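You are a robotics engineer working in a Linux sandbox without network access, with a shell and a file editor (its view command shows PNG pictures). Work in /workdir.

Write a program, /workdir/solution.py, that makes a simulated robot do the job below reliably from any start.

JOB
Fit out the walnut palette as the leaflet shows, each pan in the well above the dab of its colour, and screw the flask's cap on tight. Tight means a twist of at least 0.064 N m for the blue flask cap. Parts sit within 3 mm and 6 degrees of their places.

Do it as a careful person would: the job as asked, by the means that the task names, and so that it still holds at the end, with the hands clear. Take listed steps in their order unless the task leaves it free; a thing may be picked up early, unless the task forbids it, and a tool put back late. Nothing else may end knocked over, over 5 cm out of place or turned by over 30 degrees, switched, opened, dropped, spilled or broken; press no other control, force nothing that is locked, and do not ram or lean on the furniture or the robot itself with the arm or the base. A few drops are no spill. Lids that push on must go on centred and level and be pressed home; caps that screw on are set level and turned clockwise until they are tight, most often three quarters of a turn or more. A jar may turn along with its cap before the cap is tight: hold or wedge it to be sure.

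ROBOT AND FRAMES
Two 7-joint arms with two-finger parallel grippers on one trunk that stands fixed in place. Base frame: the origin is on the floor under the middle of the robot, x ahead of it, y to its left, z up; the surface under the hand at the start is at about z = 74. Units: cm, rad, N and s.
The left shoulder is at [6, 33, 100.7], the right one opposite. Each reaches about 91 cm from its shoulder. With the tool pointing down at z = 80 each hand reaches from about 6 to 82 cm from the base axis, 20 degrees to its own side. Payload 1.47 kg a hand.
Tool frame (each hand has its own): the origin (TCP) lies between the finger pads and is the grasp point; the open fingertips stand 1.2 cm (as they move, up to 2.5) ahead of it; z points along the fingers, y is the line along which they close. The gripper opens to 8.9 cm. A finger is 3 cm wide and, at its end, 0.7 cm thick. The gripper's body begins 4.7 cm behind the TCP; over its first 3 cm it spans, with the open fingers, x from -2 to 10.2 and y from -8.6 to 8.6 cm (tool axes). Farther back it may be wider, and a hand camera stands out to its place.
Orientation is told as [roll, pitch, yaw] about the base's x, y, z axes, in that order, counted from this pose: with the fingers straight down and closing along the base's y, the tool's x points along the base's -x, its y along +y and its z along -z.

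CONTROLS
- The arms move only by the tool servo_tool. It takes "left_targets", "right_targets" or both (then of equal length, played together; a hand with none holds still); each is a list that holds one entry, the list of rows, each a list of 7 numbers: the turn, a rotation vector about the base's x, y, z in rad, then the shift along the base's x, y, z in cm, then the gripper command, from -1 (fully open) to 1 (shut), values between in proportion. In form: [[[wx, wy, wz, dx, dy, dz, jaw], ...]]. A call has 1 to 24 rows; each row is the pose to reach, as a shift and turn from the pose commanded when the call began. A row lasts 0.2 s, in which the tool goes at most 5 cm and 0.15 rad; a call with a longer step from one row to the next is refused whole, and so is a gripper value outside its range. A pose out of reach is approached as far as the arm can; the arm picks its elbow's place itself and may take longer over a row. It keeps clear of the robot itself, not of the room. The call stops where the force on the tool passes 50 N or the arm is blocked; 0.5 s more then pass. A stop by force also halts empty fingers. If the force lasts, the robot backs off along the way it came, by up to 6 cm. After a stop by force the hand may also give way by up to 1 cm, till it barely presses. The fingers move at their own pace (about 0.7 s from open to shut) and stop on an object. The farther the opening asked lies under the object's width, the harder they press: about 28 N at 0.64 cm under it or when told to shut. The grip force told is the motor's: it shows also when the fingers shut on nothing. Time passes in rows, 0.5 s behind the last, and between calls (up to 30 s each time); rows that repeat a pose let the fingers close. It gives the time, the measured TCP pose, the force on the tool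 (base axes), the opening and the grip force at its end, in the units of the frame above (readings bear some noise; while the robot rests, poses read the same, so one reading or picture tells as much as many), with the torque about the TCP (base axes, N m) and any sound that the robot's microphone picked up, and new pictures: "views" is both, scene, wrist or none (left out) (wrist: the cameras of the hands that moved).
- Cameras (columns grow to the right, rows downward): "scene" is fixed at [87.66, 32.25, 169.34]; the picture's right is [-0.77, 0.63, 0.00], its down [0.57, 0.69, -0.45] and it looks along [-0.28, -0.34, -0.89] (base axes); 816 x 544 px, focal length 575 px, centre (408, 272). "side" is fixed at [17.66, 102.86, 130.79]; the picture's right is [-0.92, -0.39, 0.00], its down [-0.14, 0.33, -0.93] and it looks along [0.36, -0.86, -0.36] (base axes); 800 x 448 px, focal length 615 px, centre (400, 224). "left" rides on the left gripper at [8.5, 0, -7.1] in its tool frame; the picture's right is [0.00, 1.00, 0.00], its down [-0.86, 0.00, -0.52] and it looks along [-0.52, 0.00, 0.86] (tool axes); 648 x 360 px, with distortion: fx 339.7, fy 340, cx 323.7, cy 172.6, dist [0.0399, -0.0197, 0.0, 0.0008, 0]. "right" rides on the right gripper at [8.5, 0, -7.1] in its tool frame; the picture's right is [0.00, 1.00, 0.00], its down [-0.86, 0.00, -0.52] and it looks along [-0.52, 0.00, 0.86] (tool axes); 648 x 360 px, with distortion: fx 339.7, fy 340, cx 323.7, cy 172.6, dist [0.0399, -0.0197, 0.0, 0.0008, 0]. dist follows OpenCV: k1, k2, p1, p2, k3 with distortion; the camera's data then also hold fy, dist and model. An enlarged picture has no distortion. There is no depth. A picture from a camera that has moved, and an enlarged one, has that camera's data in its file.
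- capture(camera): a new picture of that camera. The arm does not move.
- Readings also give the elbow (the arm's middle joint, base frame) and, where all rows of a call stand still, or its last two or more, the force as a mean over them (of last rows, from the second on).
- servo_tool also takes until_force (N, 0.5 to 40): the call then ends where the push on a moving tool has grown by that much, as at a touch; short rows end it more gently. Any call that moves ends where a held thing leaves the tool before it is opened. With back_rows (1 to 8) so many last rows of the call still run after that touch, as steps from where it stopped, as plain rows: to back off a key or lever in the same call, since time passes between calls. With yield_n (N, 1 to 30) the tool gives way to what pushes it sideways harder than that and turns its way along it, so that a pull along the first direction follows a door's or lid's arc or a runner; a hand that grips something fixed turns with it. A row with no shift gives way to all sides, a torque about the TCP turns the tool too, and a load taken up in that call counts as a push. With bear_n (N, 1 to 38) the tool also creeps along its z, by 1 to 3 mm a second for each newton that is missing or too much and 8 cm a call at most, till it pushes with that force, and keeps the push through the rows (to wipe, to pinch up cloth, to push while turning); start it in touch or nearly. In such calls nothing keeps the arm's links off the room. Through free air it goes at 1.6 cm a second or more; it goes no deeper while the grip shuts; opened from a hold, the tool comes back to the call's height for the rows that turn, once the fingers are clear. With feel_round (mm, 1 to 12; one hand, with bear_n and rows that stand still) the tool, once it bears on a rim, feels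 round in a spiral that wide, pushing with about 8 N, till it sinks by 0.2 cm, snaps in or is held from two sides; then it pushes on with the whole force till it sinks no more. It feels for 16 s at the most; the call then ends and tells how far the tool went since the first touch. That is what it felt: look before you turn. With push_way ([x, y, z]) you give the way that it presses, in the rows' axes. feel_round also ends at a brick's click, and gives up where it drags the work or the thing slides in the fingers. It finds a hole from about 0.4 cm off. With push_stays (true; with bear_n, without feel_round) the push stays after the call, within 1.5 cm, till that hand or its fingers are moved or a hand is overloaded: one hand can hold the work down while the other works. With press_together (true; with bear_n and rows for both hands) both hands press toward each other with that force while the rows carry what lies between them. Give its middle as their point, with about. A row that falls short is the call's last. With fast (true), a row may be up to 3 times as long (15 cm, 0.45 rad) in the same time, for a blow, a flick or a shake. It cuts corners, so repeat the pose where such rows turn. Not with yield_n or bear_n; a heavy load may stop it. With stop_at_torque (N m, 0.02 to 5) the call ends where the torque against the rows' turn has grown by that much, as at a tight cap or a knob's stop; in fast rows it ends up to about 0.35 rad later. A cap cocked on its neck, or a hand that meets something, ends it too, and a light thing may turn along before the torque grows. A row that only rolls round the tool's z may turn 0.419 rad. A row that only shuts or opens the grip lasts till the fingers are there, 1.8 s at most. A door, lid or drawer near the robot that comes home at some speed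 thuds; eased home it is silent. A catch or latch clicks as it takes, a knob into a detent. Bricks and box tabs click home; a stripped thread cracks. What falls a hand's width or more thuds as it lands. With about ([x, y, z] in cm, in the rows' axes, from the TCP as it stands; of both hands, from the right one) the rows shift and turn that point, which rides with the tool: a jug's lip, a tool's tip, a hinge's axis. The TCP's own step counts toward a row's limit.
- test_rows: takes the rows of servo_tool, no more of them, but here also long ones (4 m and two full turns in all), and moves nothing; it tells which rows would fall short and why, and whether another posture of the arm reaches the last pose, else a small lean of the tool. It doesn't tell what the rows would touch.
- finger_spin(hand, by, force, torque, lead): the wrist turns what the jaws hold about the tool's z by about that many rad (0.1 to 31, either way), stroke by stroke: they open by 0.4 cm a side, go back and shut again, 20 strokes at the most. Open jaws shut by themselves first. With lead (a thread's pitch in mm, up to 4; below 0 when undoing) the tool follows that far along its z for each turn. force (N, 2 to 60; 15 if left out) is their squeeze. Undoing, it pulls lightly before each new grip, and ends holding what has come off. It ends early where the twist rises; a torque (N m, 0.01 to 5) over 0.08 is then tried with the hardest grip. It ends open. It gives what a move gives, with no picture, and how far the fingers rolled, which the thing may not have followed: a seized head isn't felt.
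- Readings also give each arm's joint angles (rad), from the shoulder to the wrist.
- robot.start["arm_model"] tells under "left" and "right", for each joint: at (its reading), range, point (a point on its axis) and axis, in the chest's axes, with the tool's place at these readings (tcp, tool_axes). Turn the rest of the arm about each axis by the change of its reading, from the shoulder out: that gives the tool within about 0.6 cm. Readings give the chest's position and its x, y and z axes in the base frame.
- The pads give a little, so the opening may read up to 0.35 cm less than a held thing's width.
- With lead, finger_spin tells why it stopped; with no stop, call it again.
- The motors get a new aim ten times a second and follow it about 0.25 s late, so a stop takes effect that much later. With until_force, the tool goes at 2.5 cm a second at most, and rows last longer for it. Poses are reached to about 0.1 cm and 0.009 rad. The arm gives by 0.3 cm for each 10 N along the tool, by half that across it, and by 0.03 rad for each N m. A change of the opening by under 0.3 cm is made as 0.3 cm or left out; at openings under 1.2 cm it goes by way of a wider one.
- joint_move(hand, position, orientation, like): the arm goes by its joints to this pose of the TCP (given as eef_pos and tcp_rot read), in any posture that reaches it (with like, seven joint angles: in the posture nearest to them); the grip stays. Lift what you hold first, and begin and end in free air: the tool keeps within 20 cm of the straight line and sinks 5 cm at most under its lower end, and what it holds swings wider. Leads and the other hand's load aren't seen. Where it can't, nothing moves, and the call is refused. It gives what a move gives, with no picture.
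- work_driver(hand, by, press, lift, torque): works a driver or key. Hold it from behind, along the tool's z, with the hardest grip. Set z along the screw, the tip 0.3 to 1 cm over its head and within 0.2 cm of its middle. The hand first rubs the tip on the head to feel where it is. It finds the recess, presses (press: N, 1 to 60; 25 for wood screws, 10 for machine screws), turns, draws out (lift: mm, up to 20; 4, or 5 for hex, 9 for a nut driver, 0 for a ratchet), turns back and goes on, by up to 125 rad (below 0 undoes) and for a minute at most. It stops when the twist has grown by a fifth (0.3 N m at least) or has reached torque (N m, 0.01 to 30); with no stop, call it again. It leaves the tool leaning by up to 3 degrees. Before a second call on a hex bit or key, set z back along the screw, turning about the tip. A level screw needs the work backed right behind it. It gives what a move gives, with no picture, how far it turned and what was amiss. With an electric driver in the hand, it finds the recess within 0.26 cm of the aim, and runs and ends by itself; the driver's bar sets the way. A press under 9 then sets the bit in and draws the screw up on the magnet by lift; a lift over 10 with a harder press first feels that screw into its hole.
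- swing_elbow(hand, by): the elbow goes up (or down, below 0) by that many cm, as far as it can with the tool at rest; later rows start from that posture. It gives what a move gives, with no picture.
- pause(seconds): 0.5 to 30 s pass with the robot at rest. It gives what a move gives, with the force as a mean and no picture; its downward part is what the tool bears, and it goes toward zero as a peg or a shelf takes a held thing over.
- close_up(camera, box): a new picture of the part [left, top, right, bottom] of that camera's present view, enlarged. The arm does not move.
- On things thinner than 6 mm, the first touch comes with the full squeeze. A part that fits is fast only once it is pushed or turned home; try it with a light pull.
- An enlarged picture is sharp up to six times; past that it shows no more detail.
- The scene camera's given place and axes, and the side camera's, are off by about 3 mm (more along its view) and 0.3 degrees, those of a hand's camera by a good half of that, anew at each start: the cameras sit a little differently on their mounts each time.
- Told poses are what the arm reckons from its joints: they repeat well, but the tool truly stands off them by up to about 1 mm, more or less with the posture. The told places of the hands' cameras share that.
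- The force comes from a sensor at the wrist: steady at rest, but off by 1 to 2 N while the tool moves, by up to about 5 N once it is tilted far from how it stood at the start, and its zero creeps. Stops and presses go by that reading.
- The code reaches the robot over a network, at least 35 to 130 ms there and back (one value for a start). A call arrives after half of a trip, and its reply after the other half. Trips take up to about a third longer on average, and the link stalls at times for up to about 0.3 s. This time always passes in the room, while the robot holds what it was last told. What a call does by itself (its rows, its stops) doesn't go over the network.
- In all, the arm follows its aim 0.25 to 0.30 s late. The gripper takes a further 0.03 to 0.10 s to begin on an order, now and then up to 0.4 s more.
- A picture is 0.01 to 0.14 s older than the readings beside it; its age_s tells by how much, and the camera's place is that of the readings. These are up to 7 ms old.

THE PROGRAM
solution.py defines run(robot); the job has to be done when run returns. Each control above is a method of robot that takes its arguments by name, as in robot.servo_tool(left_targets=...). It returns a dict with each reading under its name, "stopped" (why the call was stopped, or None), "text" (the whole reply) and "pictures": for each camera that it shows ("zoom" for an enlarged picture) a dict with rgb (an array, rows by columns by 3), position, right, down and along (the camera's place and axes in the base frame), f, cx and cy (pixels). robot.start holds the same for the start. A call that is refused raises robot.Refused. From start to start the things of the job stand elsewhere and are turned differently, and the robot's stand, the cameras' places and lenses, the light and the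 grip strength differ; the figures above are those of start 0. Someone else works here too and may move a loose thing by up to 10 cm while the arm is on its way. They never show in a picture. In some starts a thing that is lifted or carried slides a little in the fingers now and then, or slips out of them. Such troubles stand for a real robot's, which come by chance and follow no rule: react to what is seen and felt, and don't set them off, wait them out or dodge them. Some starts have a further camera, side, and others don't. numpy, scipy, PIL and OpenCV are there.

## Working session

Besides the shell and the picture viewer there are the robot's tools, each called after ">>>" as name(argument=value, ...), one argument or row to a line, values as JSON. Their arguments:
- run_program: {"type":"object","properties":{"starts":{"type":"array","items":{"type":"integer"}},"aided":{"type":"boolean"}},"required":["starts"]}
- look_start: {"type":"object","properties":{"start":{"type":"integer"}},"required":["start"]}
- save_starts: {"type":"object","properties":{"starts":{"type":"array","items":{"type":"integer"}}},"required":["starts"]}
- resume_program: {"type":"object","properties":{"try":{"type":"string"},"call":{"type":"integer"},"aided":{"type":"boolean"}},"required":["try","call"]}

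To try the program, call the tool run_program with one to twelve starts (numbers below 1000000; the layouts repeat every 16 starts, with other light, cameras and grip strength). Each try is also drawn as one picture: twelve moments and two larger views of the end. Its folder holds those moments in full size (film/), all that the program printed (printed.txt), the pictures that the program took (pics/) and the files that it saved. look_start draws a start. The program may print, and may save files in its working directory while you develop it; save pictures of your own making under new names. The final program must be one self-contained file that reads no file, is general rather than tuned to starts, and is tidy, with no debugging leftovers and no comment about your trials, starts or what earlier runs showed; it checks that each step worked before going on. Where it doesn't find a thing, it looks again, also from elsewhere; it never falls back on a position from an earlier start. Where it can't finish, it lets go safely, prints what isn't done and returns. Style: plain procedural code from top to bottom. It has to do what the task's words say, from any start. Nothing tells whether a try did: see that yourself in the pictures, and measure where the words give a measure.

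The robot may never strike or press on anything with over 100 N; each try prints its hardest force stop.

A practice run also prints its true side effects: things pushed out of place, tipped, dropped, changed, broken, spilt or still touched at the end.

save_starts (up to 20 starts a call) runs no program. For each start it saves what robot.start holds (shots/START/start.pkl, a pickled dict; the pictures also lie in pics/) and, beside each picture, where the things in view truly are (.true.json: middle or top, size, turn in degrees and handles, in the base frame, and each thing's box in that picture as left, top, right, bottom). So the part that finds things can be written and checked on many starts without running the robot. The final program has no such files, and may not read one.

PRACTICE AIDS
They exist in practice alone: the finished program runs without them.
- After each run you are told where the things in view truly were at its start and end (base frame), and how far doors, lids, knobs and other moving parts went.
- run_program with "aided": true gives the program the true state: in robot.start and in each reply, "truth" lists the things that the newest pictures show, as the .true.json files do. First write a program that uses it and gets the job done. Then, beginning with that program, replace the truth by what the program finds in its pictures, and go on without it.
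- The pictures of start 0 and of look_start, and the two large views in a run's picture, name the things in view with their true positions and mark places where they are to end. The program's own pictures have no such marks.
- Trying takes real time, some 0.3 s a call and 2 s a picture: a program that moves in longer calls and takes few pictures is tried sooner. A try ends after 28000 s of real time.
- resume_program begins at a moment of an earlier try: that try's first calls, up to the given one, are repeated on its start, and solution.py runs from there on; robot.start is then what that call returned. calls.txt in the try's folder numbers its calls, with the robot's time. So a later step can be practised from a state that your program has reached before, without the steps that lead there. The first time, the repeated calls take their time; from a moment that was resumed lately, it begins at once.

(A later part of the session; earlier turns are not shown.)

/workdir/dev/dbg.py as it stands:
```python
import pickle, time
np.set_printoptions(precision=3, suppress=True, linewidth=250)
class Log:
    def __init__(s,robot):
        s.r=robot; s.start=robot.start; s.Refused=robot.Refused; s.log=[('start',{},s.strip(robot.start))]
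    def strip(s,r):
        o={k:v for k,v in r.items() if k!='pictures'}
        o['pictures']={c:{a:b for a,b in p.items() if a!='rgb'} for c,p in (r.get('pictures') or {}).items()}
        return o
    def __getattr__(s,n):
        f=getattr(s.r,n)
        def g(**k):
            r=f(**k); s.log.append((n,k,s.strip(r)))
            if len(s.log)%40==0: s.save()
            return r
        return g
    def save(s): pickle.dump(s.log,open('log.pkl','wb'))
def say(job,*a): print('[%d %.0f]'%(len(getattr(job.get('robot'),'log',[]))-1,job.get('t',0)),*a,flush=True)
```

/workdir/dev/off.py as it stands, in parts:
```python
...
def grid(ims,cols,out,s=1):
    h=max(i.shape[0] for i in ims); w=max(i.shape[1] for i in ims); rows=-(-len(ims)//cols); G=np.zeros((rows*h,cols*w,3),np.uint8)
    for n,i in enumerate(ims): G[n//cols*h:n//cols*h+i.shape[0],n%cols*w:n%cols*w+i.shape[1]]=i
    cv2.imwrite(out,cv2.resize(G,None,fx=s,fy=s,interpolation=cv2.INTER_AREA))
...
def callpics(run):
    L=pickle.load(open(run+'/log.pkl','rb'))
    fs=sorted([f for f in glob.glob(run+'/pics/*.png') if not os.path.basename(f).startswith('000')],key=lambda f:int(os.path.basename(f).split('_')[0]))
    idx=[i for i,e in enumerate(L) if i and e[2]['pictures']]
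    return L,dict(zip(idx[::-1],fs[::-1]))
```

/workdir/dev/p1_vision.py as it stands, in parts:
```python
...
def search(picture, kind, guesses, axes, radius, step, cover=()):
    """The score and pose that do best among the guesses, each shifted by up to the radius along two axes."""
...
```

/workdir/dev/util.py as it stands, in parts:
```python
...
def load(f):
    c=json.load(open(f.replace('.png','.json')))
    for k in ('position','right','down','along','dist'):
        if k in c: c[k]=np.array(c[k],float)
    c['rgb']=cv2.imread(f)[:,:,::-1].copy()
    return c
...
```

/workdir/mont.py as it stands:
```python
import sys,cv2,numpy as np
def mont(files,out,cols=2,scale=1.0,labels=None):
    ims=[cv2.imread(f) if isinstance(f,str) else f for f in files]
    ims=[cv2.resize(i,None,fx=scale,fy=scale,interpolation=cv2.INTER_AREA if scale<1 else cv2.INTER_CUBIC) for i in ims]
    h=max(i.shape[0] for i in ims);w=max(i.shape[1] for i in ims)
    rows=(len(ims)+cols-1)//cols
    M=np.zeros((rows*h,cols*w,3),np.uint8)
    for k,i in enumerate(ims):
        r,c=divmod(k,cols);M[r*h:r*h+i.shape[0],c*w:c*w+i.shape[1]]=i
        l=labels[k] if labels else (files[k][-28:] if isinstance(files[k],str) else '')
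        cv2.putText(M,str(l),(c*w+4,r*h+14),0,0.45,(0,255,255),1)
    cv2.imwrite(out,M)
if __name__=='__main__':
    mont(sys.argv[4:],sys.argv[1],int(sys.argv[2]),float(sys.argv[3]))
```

```bash
cd /workdir; cat > tmp/summ.py <<'E'
import sys,glob,re,collections
for d in sorted(glob.glob('/workdir/runs/%s_start*'%sys.argv[1]),key=lambda d:int(d.split('start')[1])):
    T=open(d+'/printed.txt').read().splitlines(); print('==',d.split('/')[-1])
    n=collections.Counter(l.split()[3] for l in T if '] insert' in l); print('  tries',' '.join('%s%d'%(k[:3],v) for k,v in n.items()))
    for l in T:
        if re.search('stop |FAILED|no grip|Not done|refused|Trace|Error|relay|FALLEN|REDO',l) and 'spin' not in l: print('  ',l[:int(sys.argv[2]) if len(sys.argv)>2 else 150].replace('the commanded pose is now the measured one',''))
        elif 'hover' in l:
            m=re.search(r'merit (\S+) moved \[(.*?)\]',l); v=[float(x) for x in m[2].split()]
            if max(map(abs,v))>0.8 or float(m[1])<0.62: print('  ',l[:90])
        elif 'SEATED' in l:
            v=[[float(x) for x in g.split()] for g in re.findall(r'\[(.*?)\]',l)[1:]]
            if max(map(abs,v[0]))>0.13 or max(map(abs,v[1]))>0.04 or v[2][0]<0.6: print('  ',l[:120])
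        elif 'spin' in l: print('  ',l.split(']')[0],l[l.index('fingers rolled'):][:130])
        elif 'cap down' in l: print('  ',l[:40])
E
python3 tmp/summ.py 012
```

```text
== 012_start0
  tries pur1 pin1 red1 ora1 yel2 bla2 bro2 blu2 tea1 gre1 dis1 spo1 bru1 cup4 fla4
   [195 303] PLAN brown right relay cost 2.13 [76.022  0.776] [62.  6.] lean 0.42
   [496 678] cap down 6.296843993123028
   [497 719 fingers rolled: 12.008 | strokes: 5 5.737104658909354
   [498 744 fingers rolled: 2.793 | strokes: 3 | stopped: the twist at the wrist rose to the torque asked for 5.5873107859376425
== 012_start2
  tries pur1 pin2 red1 ora1 yel6 bla1 bro4 blu7 tea1 gre1 dis1 spo1 bru16 cup1 fla3
   [56 108] PLAN pink left relay cost 3.82 [82.39   9.251] [53. 12.] lean 0.42
   [62 125] hover pink left merit 0.59 moved [-0.131 -0.076 -0.   ] [ 0.351  1.038 -0.052  0.
   [281 362] SEATED brown [-0.033  0.002 -0.048] [-0.003  0.048 -0.001] [0.796 0.816]
   [445 539] hover brush right merit 0.61 moved [-0.129  0.181  0.004] [ 0.164  0.534 -0.003 
   [566 634] FAILED brush
   Not done: brush
   [647 726] cap down 6.303971010690102
   [648 768 fingers rolled: 12.008 | strokes: 5 5.723655140262915
   [649 793 fingers rolled: 2.409 | strokes: 3 | stopped: the twist at the wrist rose to the torque asked for 5.563835648259833
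== 012_start3
  tries pur1 pin1 red1 ora1 yel1 bla2 bro1 blu1 tea1 gre4 dis3 spo1 bru1 cup1 fla1
   [132 207] PLAN yellow left relay cost 1.97 [79.262 10.383] [50. 18.] lean 0.42
   [142 223] no grip [ 0.001 -0.033 -0.084]
   [143 225] PLAN yellow left relay cost 1.97 [78.91  10.699] [50. 18.] lean 0.20
   [146 229] PLAN yellow left relay cost 2.80 [81.273  2.528] [50. 18.] lean 0.60
   [515 652] cap down 6.270784512145852
   [516 702 fingers rolled: 12.008 | strokes: 6 5.570664684844873
   [517 718 fingers rolled: 2.234 | strokes: 3 | stopped: the twist at the wrist rose to the torque asked for 5.471942223100713
   [521 722] SEATED cap [-0.022 -0.155 -0.012] [ 0.004 -0.002  0.   ] [0.892 0.278]
== 012_start5
  tries pur2 pin6 red1 ora1 yel16 bla1 bro1 blu3 tea2 gre1 dis1 spo12 bru1 cup1 fla1
   [303 325] FAILED yellow
   Not done: yellow
   [349 393] SEATED black [ 0.    -0.    -0.037] [0.001 0.043 0.005] [0.802 0.814]
   [578 638] SEATED sponge [0.018 0.213 0.043] [-0.005 -0.005 -0.015] [0.93  0.637]
   [644 722] PLAN cap right relay cost 1.66 [73.896 -1.136] [62.  0.] lean 0.20
   [682 772] cap down 6.30824399779374
   [683 792 fingers rolled: 2.269 | strokes: 2 | stopped: the grip shut on nothing 5.977902263986284
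   [687 796] SEATED cap [-0.137 -0.003  0.007] [ 0.003 -0.003  0.003] [0.242 1.   ]
== 012_start6
  tries pur6 pin1 red1 ora1 yel2 bla1 bro5 blu1 tea6 gre2 dis16 spo16 bru1 cup1 fla8
   [211 303] SEATED black [-0.011 -0.012 -0.043] [-0.002  0.045 -0.003] [0.834 0.816]
   [510 592] FAILED dish
   Not done: dish
   [649 742] FAILED sponge
   Not done: sponge
   [674 779] hover brush right merit 0.36 moved [ 0.24  -0.601  0.001] [ 0.197  0.812  0.019 
   [683 799] hover brush right merit 0.51 moved [-0.041 -0.004  0.001] [ 0.185  0.82   0.021 
   [725 853] SEATED cup [ 0.062 -0.002  0.012] [ 0.041 -0.006  0.003] [0.784 0.829]
   [820 951] cap down 6.36427401049281
   [821 992 fingers rolled: 12.008 | strokes: 5 5.8940954889369355
   [822 1017 fingers rolled: 2.409 | strokes: 3 | stopped: the twist at the wrist rose to the torque asked for 5.814401968626905
== 012_start7
  tries pur1 pin1 red2 ora1 yel1 bla1 bro1 blu5 tea2 gre1 dis1 spo1 bru1 cup1 fla3
   [44 103] stop left stopped in row 4 (left hand): the held thing left the tool;  [38.83 33.19 81.41] [56.794 
   [46 105] FAILED purple
   [252 378] stop left stopped in row 6 (left hand): the held thing left the tool;  [49.69 11.45 81.36] [51.199
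   [254 380] FAILED blue
   [338 490] stop right stopped in row 4 (right hand): the held thing left the tool;  [43.52 13.34 81.47] [51.2
   [340 492] FAILED teal
   [564 810] cap down 6.3518071335803405
   [565 831 fingers rolled: 3.665 | strokes: 2 | stopped: the grip shut on nothing 6.0714118348663
   [569 835] SEATED cap [0.006 0.016 0.   ] [-0.     0.    -0.002] [0.441 0.259]
== 012_start8
  tries pur2 pin1 red3 ora1 yel1 bla7 bro1 blu2 tea2 gre1 dis16 spo1 bru1 cup1 fla3
   [44 105] stop left stopped in row 3 (left hand): the held thing left the tool;  [64.6  18.75 81.45] [ 56.144
   [46 108] FAILED purple
   [76 161] stop left stopped in row 7 (left hand): the held thing left the tool;  [62.52 11.83 81.36] [ 56.144
   [78 164] FAILED purple
   [521 657] FAILED dish
   Not done: dish
   [612 786] SEATED cup [0.075 0.083 0.034] [0.048 0.004 0.001] [0.854 0.829]
   [668 847] cap down 6.315872109883731
   [669 889 fingers rolled: 12.008 | strokes: 5 5.956365073534371
   [670 913 fingers rolled: 2.81 | strokes: 3 | stopped: the twist at the wrist rose to the torque asked for 5.795745773645358
== 012_start9
  tries pur2 pin1 red2 ora1 yel1 bla1 bro1 blu1 tea2 gre3 dis1 spo3 bru1 cup1 fla1
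   [148 217] no grip [-0.003  0.    -0.037]
   [340 444] PLAN sponge right relay cost 2.89 [ 76.76  -27.894] [ 62. -27.] lean 0.60
   [487 616] cap down 6.331103107331408
   [488 658 fingers rolled: 12.008 | strokes: 5 5.811034211868124
   [489 683 fingers rolled: 2.67 | strokes: 3 | stopped: the twist at the wrist rose to the torque asked for 5.691487370188064
== 012_start10
  tries pur2 pin1 red1 ora1 yel1 bla2 bro1 blu1 tea1 gre1 dis16 spo1 bru2 cup1 fla16
   [401 477] FAILED dish
   [428 520] hover dish right merit 0.61 moved [0. 0. 0.] [ 0.08   0.003 -0.054  2.443  0.002
   Not done: dish
   [535 720] hover brush right merit 0.60 moved [-0.294  0.323  0.   ] [ 0.072  0.871  0.052 
   [586 777] SEATED cup [-0.117  0.049  0.037] [ 0.018  0.042 -0.006] [0.872 0.834]
   [700 869] FAILED flask
   Not done: flask
   Traceback (most recent call last):
   KeyError: 'flask'
== 012_start11
  tries pur2 pin1 red1 ora1 yel1 bla1 bro1 blu1 tea3 gre2 dis1 spo4 bru1 cup1 fla1
   [415 564] SEATED cup [-0.067 -0.013  0.042] [-0.008  0.052  0.005] [0.916 0.829]
   [461 629] cap down 5.821517368215405
   [462 671 fingers rolled: 12.008 | strokes: 5 5.301814274683824
   [463 684 fingers rolled: 0.367 | strokes: 2 | stopped: the twist at the wrist rose to the torque asked for 5.281806905448374
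```

```bash
cd /workdir && for a in "2 brush" "5 yellow" "6 dish" "6 sponge" "8 dish" "10 dish" "10 flask" "5 sponge" "8 black" "6 flask" "0 cup" "2 blue"; do set -- $a; echo "$a: $(grep "insert $2" runs/012_start$1/printed.txt | awk '{print $NF}' | tr '\n' ' ')"; done; sed -n '/PLAN yellow/,/insert yellow (0, -1)/p' runs/012_start5/printed.txt | cut -c1-200;  sed -n '/PLAN dish/,/insert dish (0, -1)/p' runs/012_start8/printed.txt | cut -c1-200
```

```text
2 brush: 0.12 0.05 0.05 0.04 0.07 0.12 0.10 0.09 0.11 0.06 0.09 0.08 0.10 0.09 0.13 0.13 
5 yellow: -0.06 -0.09 -0.03 0.01 -0.09 -0.20 0.05 -0.04 0.04 -0.20 -0.09 -0.20 0.01 0.07 0.08 0.04 
6 dish: -0.32 -0.00 -0.08 -0.08 -0.05 -0.37 0.08 -0.14 0.07 -0.05 0.03 -0.01 0.04 0.01 -0.06 -0.10 
6 sponge: -0.30 -0.15 -0.56 -0.56 -0.57 -0.57 -0.23 -0.50 -0.46 -0.42 -0.28 -0.38 -0.19 -0.14 -0.34 -0.33 
8 dish: -0.11 0.05 0.01 -0.02 0.02 -0.33 0.06 -0.11 0.05 -0.33 0.01 -0.04 0.04 0.01 0.06 0.05 
10 dish: 0.03 0.05 -0.03 0.07 -0.04 -0.05 0.06 -0.25 0.08 -0.01 0.10 -0.32 0.08 -0.02 0.08 0.13 
10 flask: -0.16 -0.00 -0.19 -0.13 -0.08 -0.07 0.05 -0.16 -0.02 -0.11 -0.06 -0.06 0.14 -0.16 -0.11 -0.09 
5 sponge: -0.53 -0.54 -0.61 -0.60 -0.61 -0.63 -0.61 -0.62 -0.62 -0.57 -0.60 -0.70 
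8 black: -0.19 -0.20 -0.11 -0.17 -0.08 -0.18 -0.41 
6 flask: -0.92 -0.41 -0.24 -0.18 -0.10 -0.22 -0.14 -1.29 
0 cup: -0.42 -0.49 -0.49 -0.88 
2 blue: -0.18 -0.17 -0.07 -0.14 -0.12 -0.01 -0.42 
[165 224] PLAN yellow left final cost 1.01 [61.707 25.471] [36.352  0.748] lean 0.00
[170 230] hover yellow left merit 0.68 moved [-0.084  0.066  0.001] [ 0.134  0.438  0.002  1.84  -0.003  0.866  0.202]
[174 236] closed 3.01 [-0.014  0.008 -0.137]
[175 237] carry z 81.5 gap 1.30
[178 241] over yellow True [0.92  0.327] [-0.022 -0.018  0.007] [0.939 0.929 0.899] [ 0.438 -0.01   2.83 ] [ 0.665  0.162  0.157  2.334 -0.035  0.649  1.496]
[181 242]   line [-0.079 -0.02  -0.215] [-0.001 -0.01  -0.002] held [0.515 0.005 2.711] [0.919 0.909 0.879] [0.909 0.309] 74.04
[183 245] insert yellow (0, 0) [-0.06   0.025] foot -0.06
[187 247]   line [ 0.013 -0.107 -0.131] [-0.001 -0.003 -0.002] held [0.515 0.004 2.672] [0.918 0.908 0.878] [0.912 0.311] 74.11
[189 249] insert yellow (-1, 0) [-0.12   0.025] foot -0.09
[193 251]   line [ 0.03  -0.193 -0.229] [-0.001 -0.005 -0.002] held [0.501 0.004 2.714] [0.92  0.911 0.831] [0.911 0.313] 74.02
[196 252]   line [-0.005 -0.03   0.002] [-0.002  0.004  0.007] held [0.49  0.007 2.723] [0.918 0.908 0.878] [0.902 0.323] 74.01
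[198 255] insert yellow (1, 0) [0.    0.025] foot -0.03
[202 256]   line [-0.048 -0.111 -0.063] [-0.002 -0.005 -0.004] held [ 0.512 -0.001  2.717] [0.922 0.912 0.882] [0.912 0.311] 74.07
[205 258]   line [ 0.025 -0.001 -0.081] [-0.003  0.004 -0.005] held [ 0.51  -0.015  2.718] [0.922 0.912 0.882] [0.912 0.312] 74.02
[207 260] insert yellow (0, 0) [-0.06   0.025] foot 0.01
[211 262]   line [ 0.049 -0.134 -0.088] [-0.003 -0.004  0.007] held [ 0.504 -0.006  2.716] [0.924 0.914 0.884] [0.913 0.309] 74.04
[214 263]   line [ 0.009 -0.038  0.035] [ 0.002 -0.     0.001] held [ 0.475 -0.005  2.722] [0.929 0.919 0.889] [0.909 0.309] 74.02
[216 266] insert yellow (0, -1) [-0.06  -0.025] foot -0.09
[401 551] PLAN dish right final cost 0.82 [ 41.825 -41.776] [ 52.682 -15.303] lean 0.00
[406 559] hover dish right merit 0.73 moved [-0.1    0.146  0.005] [-0.227 -0.119 -0.014  2.58  -0.002  0.681  0.613]
[410 567] closed 4.00 [-0.065  0.029  0.021]
[411 568] carry z 81.5 gap 1.30
[414 571] over dish True [0.958 0.239] [-0.191 -0.029 -0.052] [0.863 0.854 0.824] [ 0.166 -0.02   2.946] [ 0.108  0.325  0.264  2.114 -0.133  0.714  0.44 ]
[417 573]   line [ 0.052 -0.01  -0.158] [ 0.    -0.002 -0.   ] held [ 0.168 -0.024  2.944] [0.846 0.836 0.807] [0.958 0.189] 73.99
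[419 576] insert dish (0, 0) [-0.09  0.  ] foot -0.11
[423 578]   line [-0.089  0.013 -0.026] [-0.     0.006  0.001] held [ 0.164 -0.015  2.946] [0.857 0.847 0.816] [0.959 0.19 ] 73.98
[425 581] insert dish (-1, 0) [-0.15  0.  ] foot 0.05
[429 583]   line [-0.08   0.016 -0.074] [ 0.004 -0.002 -0.   ] held [ 0.18  -0.01   2.939] [0.838 0.828 0.799] [0.954 0.188] 73.97
[431 586] insert dish (1, 0) [-0.03  0.  ] foot 0.01
[435 588]   line [-0.093 -0.055 -0.127] [ 0.001 -0.001  0.001] held [ 0.172 -0.017  2.949] [0.871 0.861 0.831] [0.961 0.192] 73.98
[437 591] insert dish (0, 0) [-0.09  0.  ] foot -0.02
[441 592]   line [-0.134 -0.111 -0.094] [ 0.001 -0.001  0.   ] held [ 0.171 -0.011  2.94 ] [0.855 0.845 0.815] [0.944 0.194] 73.97
[444 594]   line [-0.045  0.035 -0.069] [-0.002 -0.001  0.001] held [ 0.186 -0.014  2.931] [0.838 0.828 0.793] [0.963 0.189] 74.01
[446 597] insert dish (0, -1) [-0.09 -0.05] foot 0.02
```

```bash
cd /workdir && cat > tmp/a3.py <<'E'
import sys,glob,re,numpy as np
W={'dish':4,'sponge':2.03,'brush':1.12,'cup':3.8,'flask':2.4}
for d in sorted(glob.glob('/workdir/runs/%s_start*'%sys.argv[1]),key=lambda d:int(d.split('start')[1])):
    out=[]
    for l in open(d+'/printed.txt'):
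        if ' PLAN ' in l: name,hand=l.split()[3:5]; lean=float(l.split()[-1]); seq=[]
        m=re.search(r'closed (\S+) \[(.*?)\]',l)
        if m: w=float(m[1]); ce=float(m[2].split()[2])
        m=re.search(r'held \[(.*?)\]',l)
        if m: hp=np.array(m[1].split(),float)
        m=re.search(r'insert (\w+) \(.*?\) \[(.*?)\] foot (\S+)',l)
        if m: seq.append('(%d,%d)%d'%(*(np.array(m[2].split(),float)*100),float(m[3])*100))
        if ('SEATED' in l or 'FAILED' in l) and seq:
            tip=hp[2]-(np.sqrt(5.5**2-(w/2-0.9)**2)-3)
            if (len(sys.argv)<3 and name not in W and len(seq)>2) or name in sys.argv[2:]: print(d[-2:],name,hand[0],'lean',lean,'tip %.2f ce %.2f x %.2f y %.2f'%(tip,ce,hp[0],hp[1]),' '.join(seq[:9]))
E
python3 tmp/a3.py 012; python3 tmp/a3.py 012 sponge brush cup flask | sort -k2,2 -s
```

```text
t2 yellow l lean 0.0 tip 0.46 ce 0.00 x 0.66 y 0.01 (-3,0)-7 (-9,0)-8 (3,0)-1 (-3,0)0 (-3,-5)-5 (-3,5)-32
t2 brown l lean 0.0 tip 0.45 ce -0.02 x 0.32 y 0.01 (-3,2)-23 (-9,2)-23 (3,2)-8 (-3,2)-33
t2 blue l lean 0.0 tip 0.53 ce -0.03 x -0.58 y 0.00 (-3,2)-18 (-9,2)-17 (3,2)-7 (-3,2)-14 (-3,-2)-12 (-3,7)-1 (-15,2)-42
t3 green l lean 0.0 tip 0.40 ce -0.11 x -0.47 y -0.01 (-6,0)-11 (-12,0)-8 (0,0)-16 (-6,0)-34
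t5 pink l lean 0.0 tip 0.46 ce 0.02 x -0.25 y -0.01 (-6,0)-20 (-12,0)-3 (0,0)-1 (-6,0)-9 (-6,-5)1 (-6,5)-42
t5 yellow l lean 0.0 tip 0.24 ce -0.14 x 0.49 y -0.02 (-6,2)-6 (-12,2)-9 (0,2)-3 (-6,2)1 (-6,-2)-9 (-6,7)-20 (-18,2)5 (6,2)-4 (-12,-2)4
t5 blue l lean 0.0 tip 0.51 ce 0.03 x 0.41 y -0.01 (-6,2)-15 (-12,2)-12 (0,2)-46
t6 purple l lean 0.2 tip 0.76 ce 0.01 x -0.47 y -0.01 (-3,0)-14 (-9,0)-12 (3,0)-7 (-3,0)-15 (-3,-5)-7 (-3,5)-42
t6 brown l lean 0.0 tip 0.55 ce -0.01 x -0.55 y -0.01 (-3,2)-17 (-9,2)-10 (3,2)-14 (-3,2)-13 (-3,-2)-42
t6 teal l lean 0.0 tip 0.42 ce -0.10 x 0.03 y -0.01 (-3,0)-4 (-9,0)-12 (3,0)-13 (-3,0)-15 (-3,-5)-14 (-3,5)-40
t7 blue r lean 0.0 tip 0.56 ce -0.02 x -0.40 y -0.03 (-3,0)-16 (-9,0)-19 (3,0)-10 (-3,0)-16 (-3,-5)-48
t8 red l lean 0.0 tip 0.63 ce 0.02 x -0.46 y -0.01 (-6,0)-20 (-12,0)-19 (0,0)-46
t8 black l lean 0.0 tip 0.65 ce 0.02 x -0.06 y -0.01 (-3,0)-19 (-9,0)-20 (3,0)-11 (-3,0)-17 (-3,-5)-8 (-3,5)-18 (-15,0)-41
t9 green r lean 0.0 tip 0.56 ce -0.06 x -0.32 y -0.00 (-6,0)-13 (-12,0)-27 (0,0)-46
11 teal l lean 0.0 tip 0.43 ce -0.09 x -0.37 y 0.01 (-6,0)-18 (-12,0)-22 (0,0)-39
t0 brush r lean 0.0 tip 0.20 ce 0.00 x 1.55 y 0.01 (-6,0)-24
t2 brush r lean 0.2 tip -0.30 ce -0.05 x 2.13 y -0.01 (-6,0)12 (-12,0)5 (0,0)5 (-6,0)4 (-6,-5)7 (-6,5)12 (-18,0)10 (6,0)9 (-12,-5)11
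t3 brush l lean 0.2 tip 0.71 ce -0.04 x 1.34 y 0.02 (-3,0)-15
t5 brush r lean 0.0 tip 0.26 ce 0.04 x 1.43 y -0.03 (0,-2)-22
t6 brush r lean 0.0 tip 0.17 ce 0.06 x -1.52 y 0.03 (-6,0)-13
t7 brush r lean 0.0 tip 0.20 ce 0.00 x -1.46 y 0.01 (-6,-2)-24
t8 brush r lean 0.0 tip 0.39 ce -0.02 x -1.49 y 0.02 (-9,0)-43
t9 brush r lean 0.0 tip 0.23 ce -0.02 x -1.44 y 0.02 (0,0)-25
10 brush r lean 0.0 tip 0.29 ce -0.06 x -1.56 y -0.01 (-6,0)-4 (-12,0)-23
11 brush r lean 0.2 tip 0.17 ce -0.11 x 1.49 y -0.01 (-3,0)-21
t0 cup r lean 0.0 tip 1.73 ce 0.09 x -0.02 y 0.02 (-6,0)-42 (-12,0)-49 (0,0)-49 (-6,0)-88
t2 cup r lean 0.0 tip 1.60 ce -0.01 x 0.07 y -0.02 (-6,0)-76
t3 cup r lean 0.0 tip 1.69 ce 0.05 x -0.15 y -0.01 (-3,0)-84
t5 cup r lean 0.0 tip 1.69 ce 0.04 x -0.14 y -0.00 (0,-2)-75
t6 cup r lean 0.0 tip 1.55 ce -0.07 x -0.08 y 0.06 (-6,0)-90
t7 cup l lean 0.0 tip 1.61 ce 0.03 x 0.07 y -0.01 (-6,0)-85
t8 cup r lean 0.0 tip 1.57 ce -0.02 x -0.01 y -0.01 (-9,0)-79
t9 cup r lean 0.0 tip 1.64 ce 0.02 x -0.08 y 0.02 (0,0)-73
10 cup r lean 0.0 tip 1.56 ce -0.03 x -0.17 y -0.02 (-9,0)-78
11 cup r lean 0.0 tip 1.52 ce -0.03 x -0.21 y -0.01 (-3,0)-71
t0 flask r lean 0.0 tip 2.28 ce 0.06 x -0.24 y 0.00 (-6,0)-26 (-12,0)-11 (0,0)-26 (-6,0)-134
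t2 flask r lean 0.0 tip 2.20 ce -0.02 x 0.19 y -0.00 (-6,0)-31 (-12,0)-7 (0,0)-132
t3 flask r lean 0.2 tip 2.44 ce -0.01 x -0.84 y 0.01 (-3,0)-139
t5 flask r lean 0.0 tip 2.33 ce 0.02 x 0.03 y -0.01 (0,-2)-130
t6 flask r lean 0.0 tip 2.15 ce 0.01 x -0.12 y -0.03 (-6,0)-92 (-12,0)-41 (0,0)-24 (-6,0)-18 (-6,-5)-10 (-6,5)-22 (-18,0)-14 (6,0)-129
t7 flask r lean 0.0 tip 2.28 ce 0.04 x 0.03 y -0.02 (-6,-2)-23 (-12,-2)-22 (0,-2)-134
t8 flask r lean 0.0 tip 2.12 ce -0.05 x 0.20 y -0.02 (-9,0)-14 (-15,0)-6 (-3,0)-126
t9 flask r lean 0.0 tip 2.28 ce -0.02 x 0.04 y 0.00 (0,0)-135
10 flask r lean 0.0 tip 2.22 ce 0.02 x -0.11 y 0.02 (-9,0)-16 (-15,0)0 (-3,0)-19 (-9,0)-13 (-9,-5)-8 (-9,5)-7 (-21,0)5 (3,0)-16 (-15,-5)-2
11 flask l lean 0.0 tip 2.26 ce -0.00 x 0.19 y 0.01 (-6,0)-141
t0 sponge r lean 0.0 tip 0.91 ce 0.02 x -0.02 y 0.01 (-6,0)-88
t2 sponge r lean 0.0 tip 1.08 ce 0.12 x -0.15 y 0.05 (-6,0)-65
t3 sponge r lean 0.2 tip 1.84 ce 0.00 x -3.13 y 0.02 (-3,0)-83
t5 sponge r lean 0.0 tip 1.83 ce 0.06 x -1.19 y 0.01 (-3,0)-53 (-9,0)-54 (3,0)-61 (-3,0)-60 (-3,-5)-61 (-3,5)-63 (-15,0)-61 (9,0)-62 (-9,-5)-62
t6 sponge r lean 0.0 tip 0.46 ce 0.01 x 0.25 y -0.02 (-6,0)-30 (-12,0)-15 (0,0)-56 (-6,0)-56 (-6,-5)-56 (-6,5)-56 (-18,0)-23 (6,0)-50 (-12,-5)-46
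t7 sponge l lean 0.0 tip 1.05 ce 0.03 x -0.19 y -0.02 (-6,0)-96
t8 sponge r lean 0.0 tip 1.00 ce 0.04 x 0.02 y -0.01 (-9,0)-89
t9 sponge r lean 0.0 tip 0.73 ce -0.00 x 0.13 y 0.00 (-3,0)-23 (-9,0)-16 (3,0)-72
10 sponge r lean 0.0 tip 0.83 ce -0.02 x 0.03 y 0.00 (-6,0)-81
11 sponge r lean 0.0 tip 0.87 ce -0.08 x -0.03 y 0.02 (-3,0)-48 (-9,0)-19 (3,0)-55 (-3,0)-82
```

```bash
cd /workdir && for s in 5 7 11; do sed -n '/PLAN cap .* final/,$p' runs/012_start$s/printed.txt | cut -c1-220; done; python3 - <<'E'
exec(open('/workdir/dev/off.py').read())
ims=[]
for s in (5,7):
    L,P=callpics('runs/012_start%d'%s); ks=sorted(P)
    ims+=[cv2.resize(cv2.imread(P[k]),(648,360)) for k in (ks[-3],ks[-2],ks[-1])]
grid([ims[i] for i in (0,3,1,4,2,5)],2,'tmp/o.png')
E
```

```text
[662 746] PLAN cap left final cost 1.36 [62.09  -0.067] [50.885 14.531] lean 0.00
[668 758] hover cap left merit 0.84 moved [-0.005  0.347  0.001] [ 0.522  0.747  0.014  1.34  -0.014  1.054 -0.255]
[672 763] closed 2.48 [-0.055 -0.021 -0.029]
[673 764] carry z 86.3 gap 1.30
[676 767] over cap True [0.833 0.226] [0.163 0.397 0.143] [0.867 0.222 0.834] [0.078 0.007 2.867] [ 0.396  0.187 -0.01   2.129  0.009  0.829 -0.548]
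[677 767] neck [9.733 3.674 6.997]
[680 769]   line [-0.062 -0.026 -0.14 ] [0.009 0.002 0.004] held [ 0.122 -0.003  2.818] [0.859 0.213 0.806] [0.941 0.142] 74.07
[682 772] cap down 6.30824399779374
[683 792] spin 0.01, 0.01, 100.71] | chest axes: [[1.0, 0.0, 0.0], [0.0, 1.0, 0.0], [0.0, 0.0, 1.0]] | fingers rolled: 2.269 | strokes: 2 | stopped: the grip shut on nothing 5.977902263986284
[687 796] SEATED cap [-0.137 -0.003  0.007] [ 0.003 -0.003  0.003] [0.242 1.   ]
                                                                                                                                                                                                                            
[544 782] PLAN cap left final cost 1.35 [41.485  0.443] [58.759 -7.072] lean 0.00
[550 794] hover cap left merit 0.88 moved [-0.043  0.2   -0.001] [ 0.597  0.222  0.145  2.168 -0.04   0.756  0.714]
[554 800] closed 2.49 [ 0.017 -0.023  0.031]
[555 801] carry z 86.3 gap 1.30
[558 804] over cap True [0.954 0.273] [ 0.018  0.121 -0.044] [0.873 0.306 0.815] [-0.095 -0.02   2.909] [ 0.585  0.775  0.103  1.223 -0.084  1.141  0.665]
[559 804] neck [9.761 3.765 7.015]
[562 806]   line [ 0.04   0.038 -0.138] [-0.003 -0.003 -0.001] held [-0.098 -0.018  2.92 ] [0.867 0.858 0.828] [0.963 0.238] 73.94
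[564 810] cap down 6.3518071335803405
[565 831] spin -0.01, 0.02, 100.7] | chest axes: [[1.0, 0.0, 0.0], [0.0, 1.0, 0.0], [0.0, 0.0, 1.0]] | fingers rolled: 3.665 | strokes: 2 | stopped: the grip shut on nothing 6.0714118348663
[569 835] SEATED cap [0.006 0.016 0.   ] [-0.     0.    -0.002] [0.441 0.259]
                                                                                                                                                                                                                            
[441 601] PLAN cap right final cost 1.43 [ 55.304 -19.665] [57.751  9.863] lean 0.00
[447 613] hover cap right merit 0.87 moved [ 0.212  0.174 -0.001] [ 0.243  0.298  0.021  2.054 -0.009  0.785 -1.281]
[451 619] closed 2.48 [ 0.034 -0.019  0.001]
[452 620] carry z 86.4 gap 1.30
[455 623] over cap True [0.944 0.305] [ 0.091  0.078 -0.062] [0.953 0.947 0.917] [-0.077  0.008  2.914] [ 0.609  0.82   0.136  1.147 -0.112  1.182 -1.   ]
[456 623] neck [9.806 3.688 7.02 ]
[459 625]   line [ 0.043 -0.059 -0.057] [-0.006 -0.001 -0.006] held [-0.062 -0.001  2.886] [0.922 0.912 0.883] [0.926 0.257] 73.99
[461 629] cap down 5.821517368215405
[462 671] spin -15.21, 115.68] | chest position: [-0.0, 0.02, 100.69] | chest axes: [[1.0, 0.0, 0.0], [0.0, 1.0, 0.0], [0.0, 0.0, 1.0]] | fingers rolled: 12.008 | strokes: 5 5.301814274683824
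[463 684] spin xes: [[1.0, 0.0, 0.0], [0.0, 1.0, 0.0], [0.0, 0.0, 1.0]] | fingers rolled: 0.367 | strokes: 2 | stopped: the twist at the wrist rose to the torque asked for 5.281806905448374
[467 688] SEATED cap [-0.02  -0.057 -0.003] [ 0.002 -0.    -0.001] [0.972 0.204]
                                                                                                                                                                                                                            
```

View /workdir/tmp/o.png

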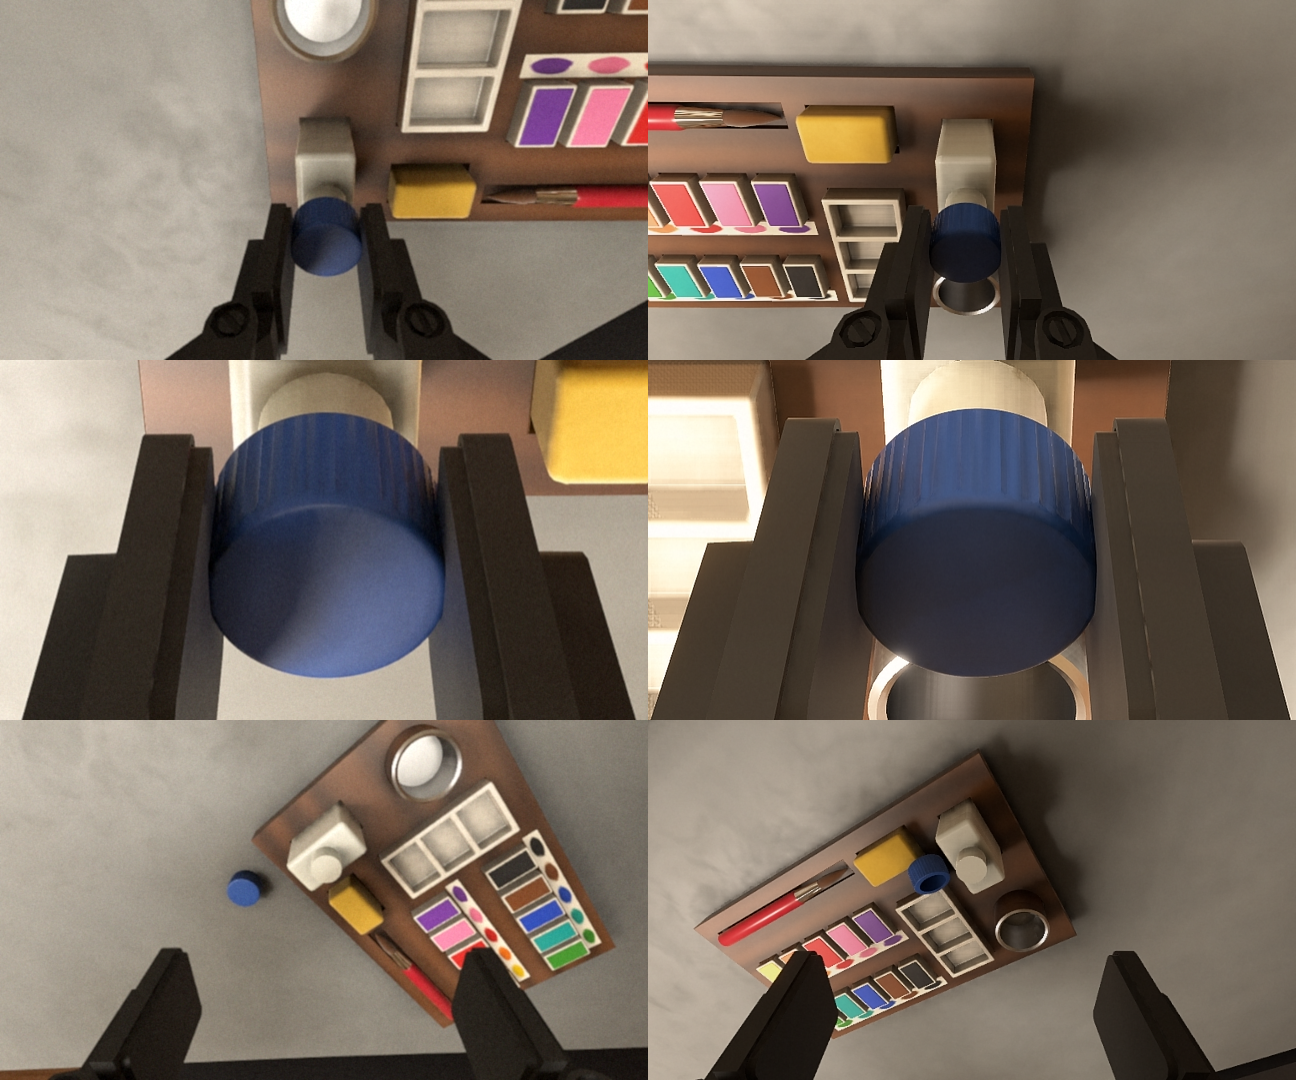

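```bash
cd /workdir && cat > tmp/a4.py <<'E'
exec(open('/workdir/dev/off.py').read())
import re
ims=[]
for s,name in ((3,'sponge'),(5,'sponge'),(6,'sponge'),(9,'sponge'),(2,'brush'),(3,'brush')):
    run='runs/012_start%d'%s; L,P=callpics(run); T=open(run+'/printed.txt').read().splitlines()
    k=[i for i,l in enumerate(T) if ' over '+name in l][0]; print(T[k][:150]); print(T[k+1][:170]); i=int(T[k+1][1:].split()[0])
    ims+=[cv2.resize(cv2.imread(P[j]),(486,270),interpolation=cv2.INTER_AREA) for j in (i-1,i)]
grid(ims,2,'tmp/o.png')
E
python3 tmp/a4.py; python3 - <<'E'
import pickle
L=pickle.load(open('/workdir/runs/012_start7/log.pkl','rb'))
print(L[-3][2].get('truth') or [e for e in L if e[2].get('truth')][-1][2]['truth'][:3])
for i in range(44,66):
    for t in L[i][2].get('truth') or []:
        if 'purple' in t['name']: print(i,t)
E
```

```text
[404 513] over sponge True [0.914 0.336] [ 0.259  0.069 -0.006] [0.455 0.46  0.641] [-2.1    0.043  3.552] [ 0.464  0.913  0.08   1.129 -0.201  0.935 
[407 516]   line [ 0.074 -0.066  0.685] [-0.344  0.002 -0.002] held [-2.798  0.025  3.842] [0.619 0.223 0.768] [0.939 0.175] 74.04
[500 571] over sponge True [0.88  0.251] [-0.121  0.088 -0.023] [0.402 0.614 0.639] [-1.101 -0.029  4.348] [ 0.801  0.613  0.061  1.63  -0.045  0.899 
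[503 573]   line [ 0.002 -0.072 -0.208] [-0.005  0.002 -0.001] held [-1.042  0.009  4.291] [0.688 0.656 0.628] [0.92  0.234] 73.97
[545 647] over sponge True [0.831 0.285] [ 0.043 -0.284 -0.024] [0.936 0.926 0.907] [ 0.229 -0.015  3.13 ] [ 0.136  0.667  0.342  1.574 -0.258  0.944 
[548 649]   line [-0.09   0.045  0.048] [0.002 0.004 0.003] held [ 0.182 -0.003  3.172] [0.949 0.939 0.914] [0.831 0.22 ] 74.12
[371 484] over sponge True [0.943 0.214] [0.184 0.025 0.001] [0.955 0.945 0.915] [0.157 0.004 3.226] [ 0.195  0.593  0.22   1.676 -0.155  0.892 -1.114
[374 486]   line [ 0.083 -0.044 -0.02 ] [-0.    -0.001  0.002] held [0.139 0.005 3.273] [0.988 0.978 0.948] [0.966 0.176] 73.96
[453 552] over brush True [0.949 0.209] [ 0.085  0.321 -0.001] [0.848 0.839 0.818] [1.948 0.004 2.488] [ 0.527  0.908 -0.178  1.084  0.36   1.091  1.8
[456 554]   line [-0.006 -0.036 -0.232] [ 0.002 -0.002  0.009] held [ 1.995 -0.007  2.433] [0.891 0.882 0.848] [0.935 0.137] 74.03
[436 554] over brush True [0.919 0.265] [ 0.052  0.391 -0.002] [0.825 0.819 0.791] [ 1.35  -0.015  3.18 ] [ 0.086  0.871  0.272  1.162 -0.007  1.082 -
[439 556]   line [ 0.174 -0.097 -0.183] [-0.003 -0.002 -0.001] held [1.353 0.013 3.193] [0.867 0.856 0.83 ] [0.86  0.163] 73.97
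[{'name': 'walnut palette', 'centre': [55.5, 2.9, 75.0], 'size': [25.6, 15.8, 2.0], 'yaw': -92.0, 'tilt': 0, 'foot_top_z': [74.0, 76.0]}, {'name': 'yellow whole pan', 'centre': [57.2, 13.0, 76.2], 'size': [1.9, 3.0, 1.2], 'yaw': 88.0, 'tilt': 0, 'foot_top_z': [75.6, 76.8]}, {'name': 'orange whole pan', 'centre': [57.1, 10.5, 76.2], 'size': [1.9, 3.0, 1.2], 'yaw': 88.0, 'tilt': 0, 'foot_top_z': [75.6, 76.8]}, {'name': 'red whole pan', 'centre': [57.0, 8.0, 76.2], 'size': [1.9, 3.0, 1.2], 'yaw': -92.0, 'tilt': 0, 'foot_top_z': [75.6, 76.8]}, {'name': 'pink whole pan', 'centre': [56.9, 5.6, 76.2], 'size': [1.9, 3.0, 1.2], 'yaw': 89.0, 'tilt': 0, 'foot_top_z': [75.6, 76.8]}, {'name': 'purple whole pan', 'centre': [56.9, 3.0, 76.2], 'size': [1.9, 3.0, 1.2], 'yaw': 88.0, 'tilt': 0, 'foot_top_z': [75.6, 76.8]}, {'name': 'green whole pan', 'centre': [51.4, 13.2, 76.2], 'size': [1.9, 3.0, 1.2], 'yaw': 88.0, 'tilt': 0, 'foot_top_z': [75.6, 76.8]}, {'name': 'teal whole pan', 'centre': [51.3, 10.7, 76.2], 'size': [1.9, 3.0, 1.2], 'yaw': -92.0, 'tilt': 0, 'foot_top_z': [75.6, 76.8]}, {'name': 'blue whole pan', 'centre': [51.2, 8.2, 76.2], 'size': [1.9, 3.0, 1.2], 'yaw': -92.0, 'tilt': 0, 'foot_top_z': [75.6, 76.8]}, {'name': 'brown whole pan', 'centre': [51.2, 5.7, 76.2], 'size': [1.9, 3.0, 1.2], 'yaw': -92.0, 'tilt': 0, 'foot_top_z': [75.6, 76.8]}, {'name': 'black whole pan', 'centre': [51.1, 3.3, 76.2], 'size': [1.9, 3.0, 1.2], 'yaw': 88.0, 'tilt': 0, 'foot_top_z': [75.6, 76.8]}, {'name': 'china mixing dish', 'centre': [53.3, -1.3, 76.3], 'size': [4.0, 8.0, 1.4], 'yaw': -92.0, 'tilt': 0, 'foot_top_z': [75.6, 77.0]}, {'name': 'blotting sponge', 'centre': [60.7, -1.6, 76.3], 'size': [4.0, 2.4, 2.2], 'yaw': -91.0, 'tilt': 0, 'foot_top_z': [75.2, 77.4]}, {'name': 'steel water cup', 'centre':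 [51.7, -6.8, 76.8], 'size': [3.8, 3.8, 3.2], 'yaw': 29.0, 'tilt': 0, 'foot_top_z': [75.2, 78.4]}, {'name': 'water flask', 'centre': [58.9, -7.0, 77.8], 'size': [2.4, 4.4, 6.4], 'yaw': -92.0, 'tilt': 0, 'foot_top_z': [74.6, 81.0]}, {'name': 'travel brush', 'centre': [61.7, 7.8, 76.2], 'size': [12.5, 1.1, 1.1], 'yaw': -92.0, 'tilt': 0, 'foot_top_z': [75.6, 76.7]}]
44 {'name': 'purple whole pan', 'centre': [34.1, 39.1, 74.6], 'size': [1.9, 3.0, 1.2], 'yaw': -179.0, 'tilt': 0, 'foot_top_z': [74.0, 75.2]}
45 {'name': 'purple whole pan', 'centre': [34.1, 39.1, 74.6], 'size': [1.9, 3.0, 1.2], 'yaw': -179.0, 'tilt': 0, 'foot_top_z': [74.0, 75.2]}
46 {'name': 'purple whole pan', 'centre': [34.1, 39.1, 74.6], 'size': [1.9, 3.0, 1.2], 'yaw': -179.0, 'tilt': 0, 'foot_top_z': [74.0, 75.2]}
47 {'name': 'purple whole pan', 'centre': [34.1, 39.1, 74.6], 'size': [1.9, 3.0, 1.2], 'yaw': -179.0, 'tilt': 0, 'foot_top_z': [74.0, 75.2]}
48 {'name': 'purple whole pan', 'centre': [34.1, 39.1, 74.6], 'size': [1.9, 3.0, 1.2], 'yaw': -179.0, 'tilt': 0, 'foot_top_z': [74.0, 75.2]}
49 {'name': 'purple whole pan', 'centre': [34.1, 39.1, 74.6], 'size': [1.9, 3.0, 1.2], 'yaw': -179.0, 'tilt': 0, 'foot_top_z': [74.0, 75.2]}
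50 {'name': 'purple whole pan', 'centre': [34.1, 39.1, 74.6], 'size': [1.9, 3.0, 1.2], 'yaw': -179.0, 'tilt': 0, 'foot_top_z': [74.0, 75.2]}
51 {'name': 'purple whole pan', 'centre': [34.1, 39.1, 74.6], 'size': [1.9, 3.0, 1.2], 'yaw': -179.0, 'tilt': 0, 'foot_top_z': [74.0, 75.2]}
52 {'name': 'purple whole pan', 'centre': [34.1, 39.1, 74.6], 'size': [1.9, 3.0, 1.2], 'yaw': -179.0, 'tilt': 0, 'foot_top_z': [74.0, 75.2]}
53 {'name': 'purple whole pan', 'centre': [34.1, 39.1, 74.6], 'size': [1.9, 3.0, 1.2], 'yaw': -179.0, 'tilt': 0, 'foot_top_z': [74.0, 75.2]}
54 {'name': 'purple whole pan', 'centre': [34.1, 39.1, 74.6], 'size': [1.9, 3.0, 1.2], 'yaw': -179.0, 'tilt': 0, 'foot_top_z': [74.0, 75.2]}
55 {'name': 'purple whole pan', 'centre': [34.1, 39.1, 74.6], 'size': [1.9, 3.0, 1.2], 'yaw': -179.0, 'tilt': 0, 'foot_top_z': [74.0, 75.2]}
56 {'name': 'purple whole pan', 'centre': [34.1, 39.1, 74.6], 'size': [1.9, 3.0, 1.2], 'yaw': -179.0, 'tilt': 0, 'foot_top_z': [74.0, 75.2]}
57 {'name': 'purple whole pan', 'centre': [34.1, 39.1, 74.6], 'size': [1.9, 3.0, 1.2], 'yaw': -179.0, 'tilt': 0, 'foot_top_z': [74.0, 75.2]}
58 {'name': 'purple whole pan', 'centre': [34.1, 39.1, 74.6], 'size': [1.9, 3.0, 1.2], 'yaw': -179.0, 'tilt': 0, 'foot_top_z': [74.0, 75.2]}
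59 {'name': 'purple whole pan', 'centre': [34.1, 39.1, 74.6], 'size': [1.9, 3.0, 1.2], 'yaw': -179.0, 'tilt': 0, 'foot_top_z': [74.0, 75.2]}
60 {'name': 'purple whole pan', 'centre': [34.1, 39.1, 74.6], 'size': [1.9, 3.0, 1.2], 'yaw': -179.0, 'tilt': 0, 'foot_top_z': [74.0, 75.2]}
61 {'name': 'purple whole pan', 'centre': [34.1, 39.1, 74.6], 'size': [1.9, 3.0, 1.2], 'yaw': -179.0, 'tilt': 0, 'foot_top_z': [74.0, 75.2]}
62 {'name': 'purple whole pan', 'centre': [34.1, 39.1, 74.6], 'size': [1.9, 3.0, 1.2], 'yaw': -179.0, 'tilt': 0, 'foot_top_z': [74.0, 75.2]}
63 {'name': 'purple whole pan', 'centre': [34.1, 39.1, 74.6], 'size': [1.9, 3.0, 1.2], 'yaw': -179.0, 'tilt': 0, 'foot_top_z': [74.0, 75.2]}
64 {'name': 'purple whole pan', 'centre': [34.1, 39.1, 74.6], 'size': [1.9, 3.0, 1.2], 'yaw': -179.0, 'tilt': 0, 'foot_top_z': [74.0, 75.2]}
65 {'name': 'purple whole pan', 'centre': [34.1, 39.1, 74.6], 'size': [1.9, 3.0, 1.2], 'yaw': -179.0, 'tilt': 0, 'foot_top_z': [74.0, 75.2]}
```

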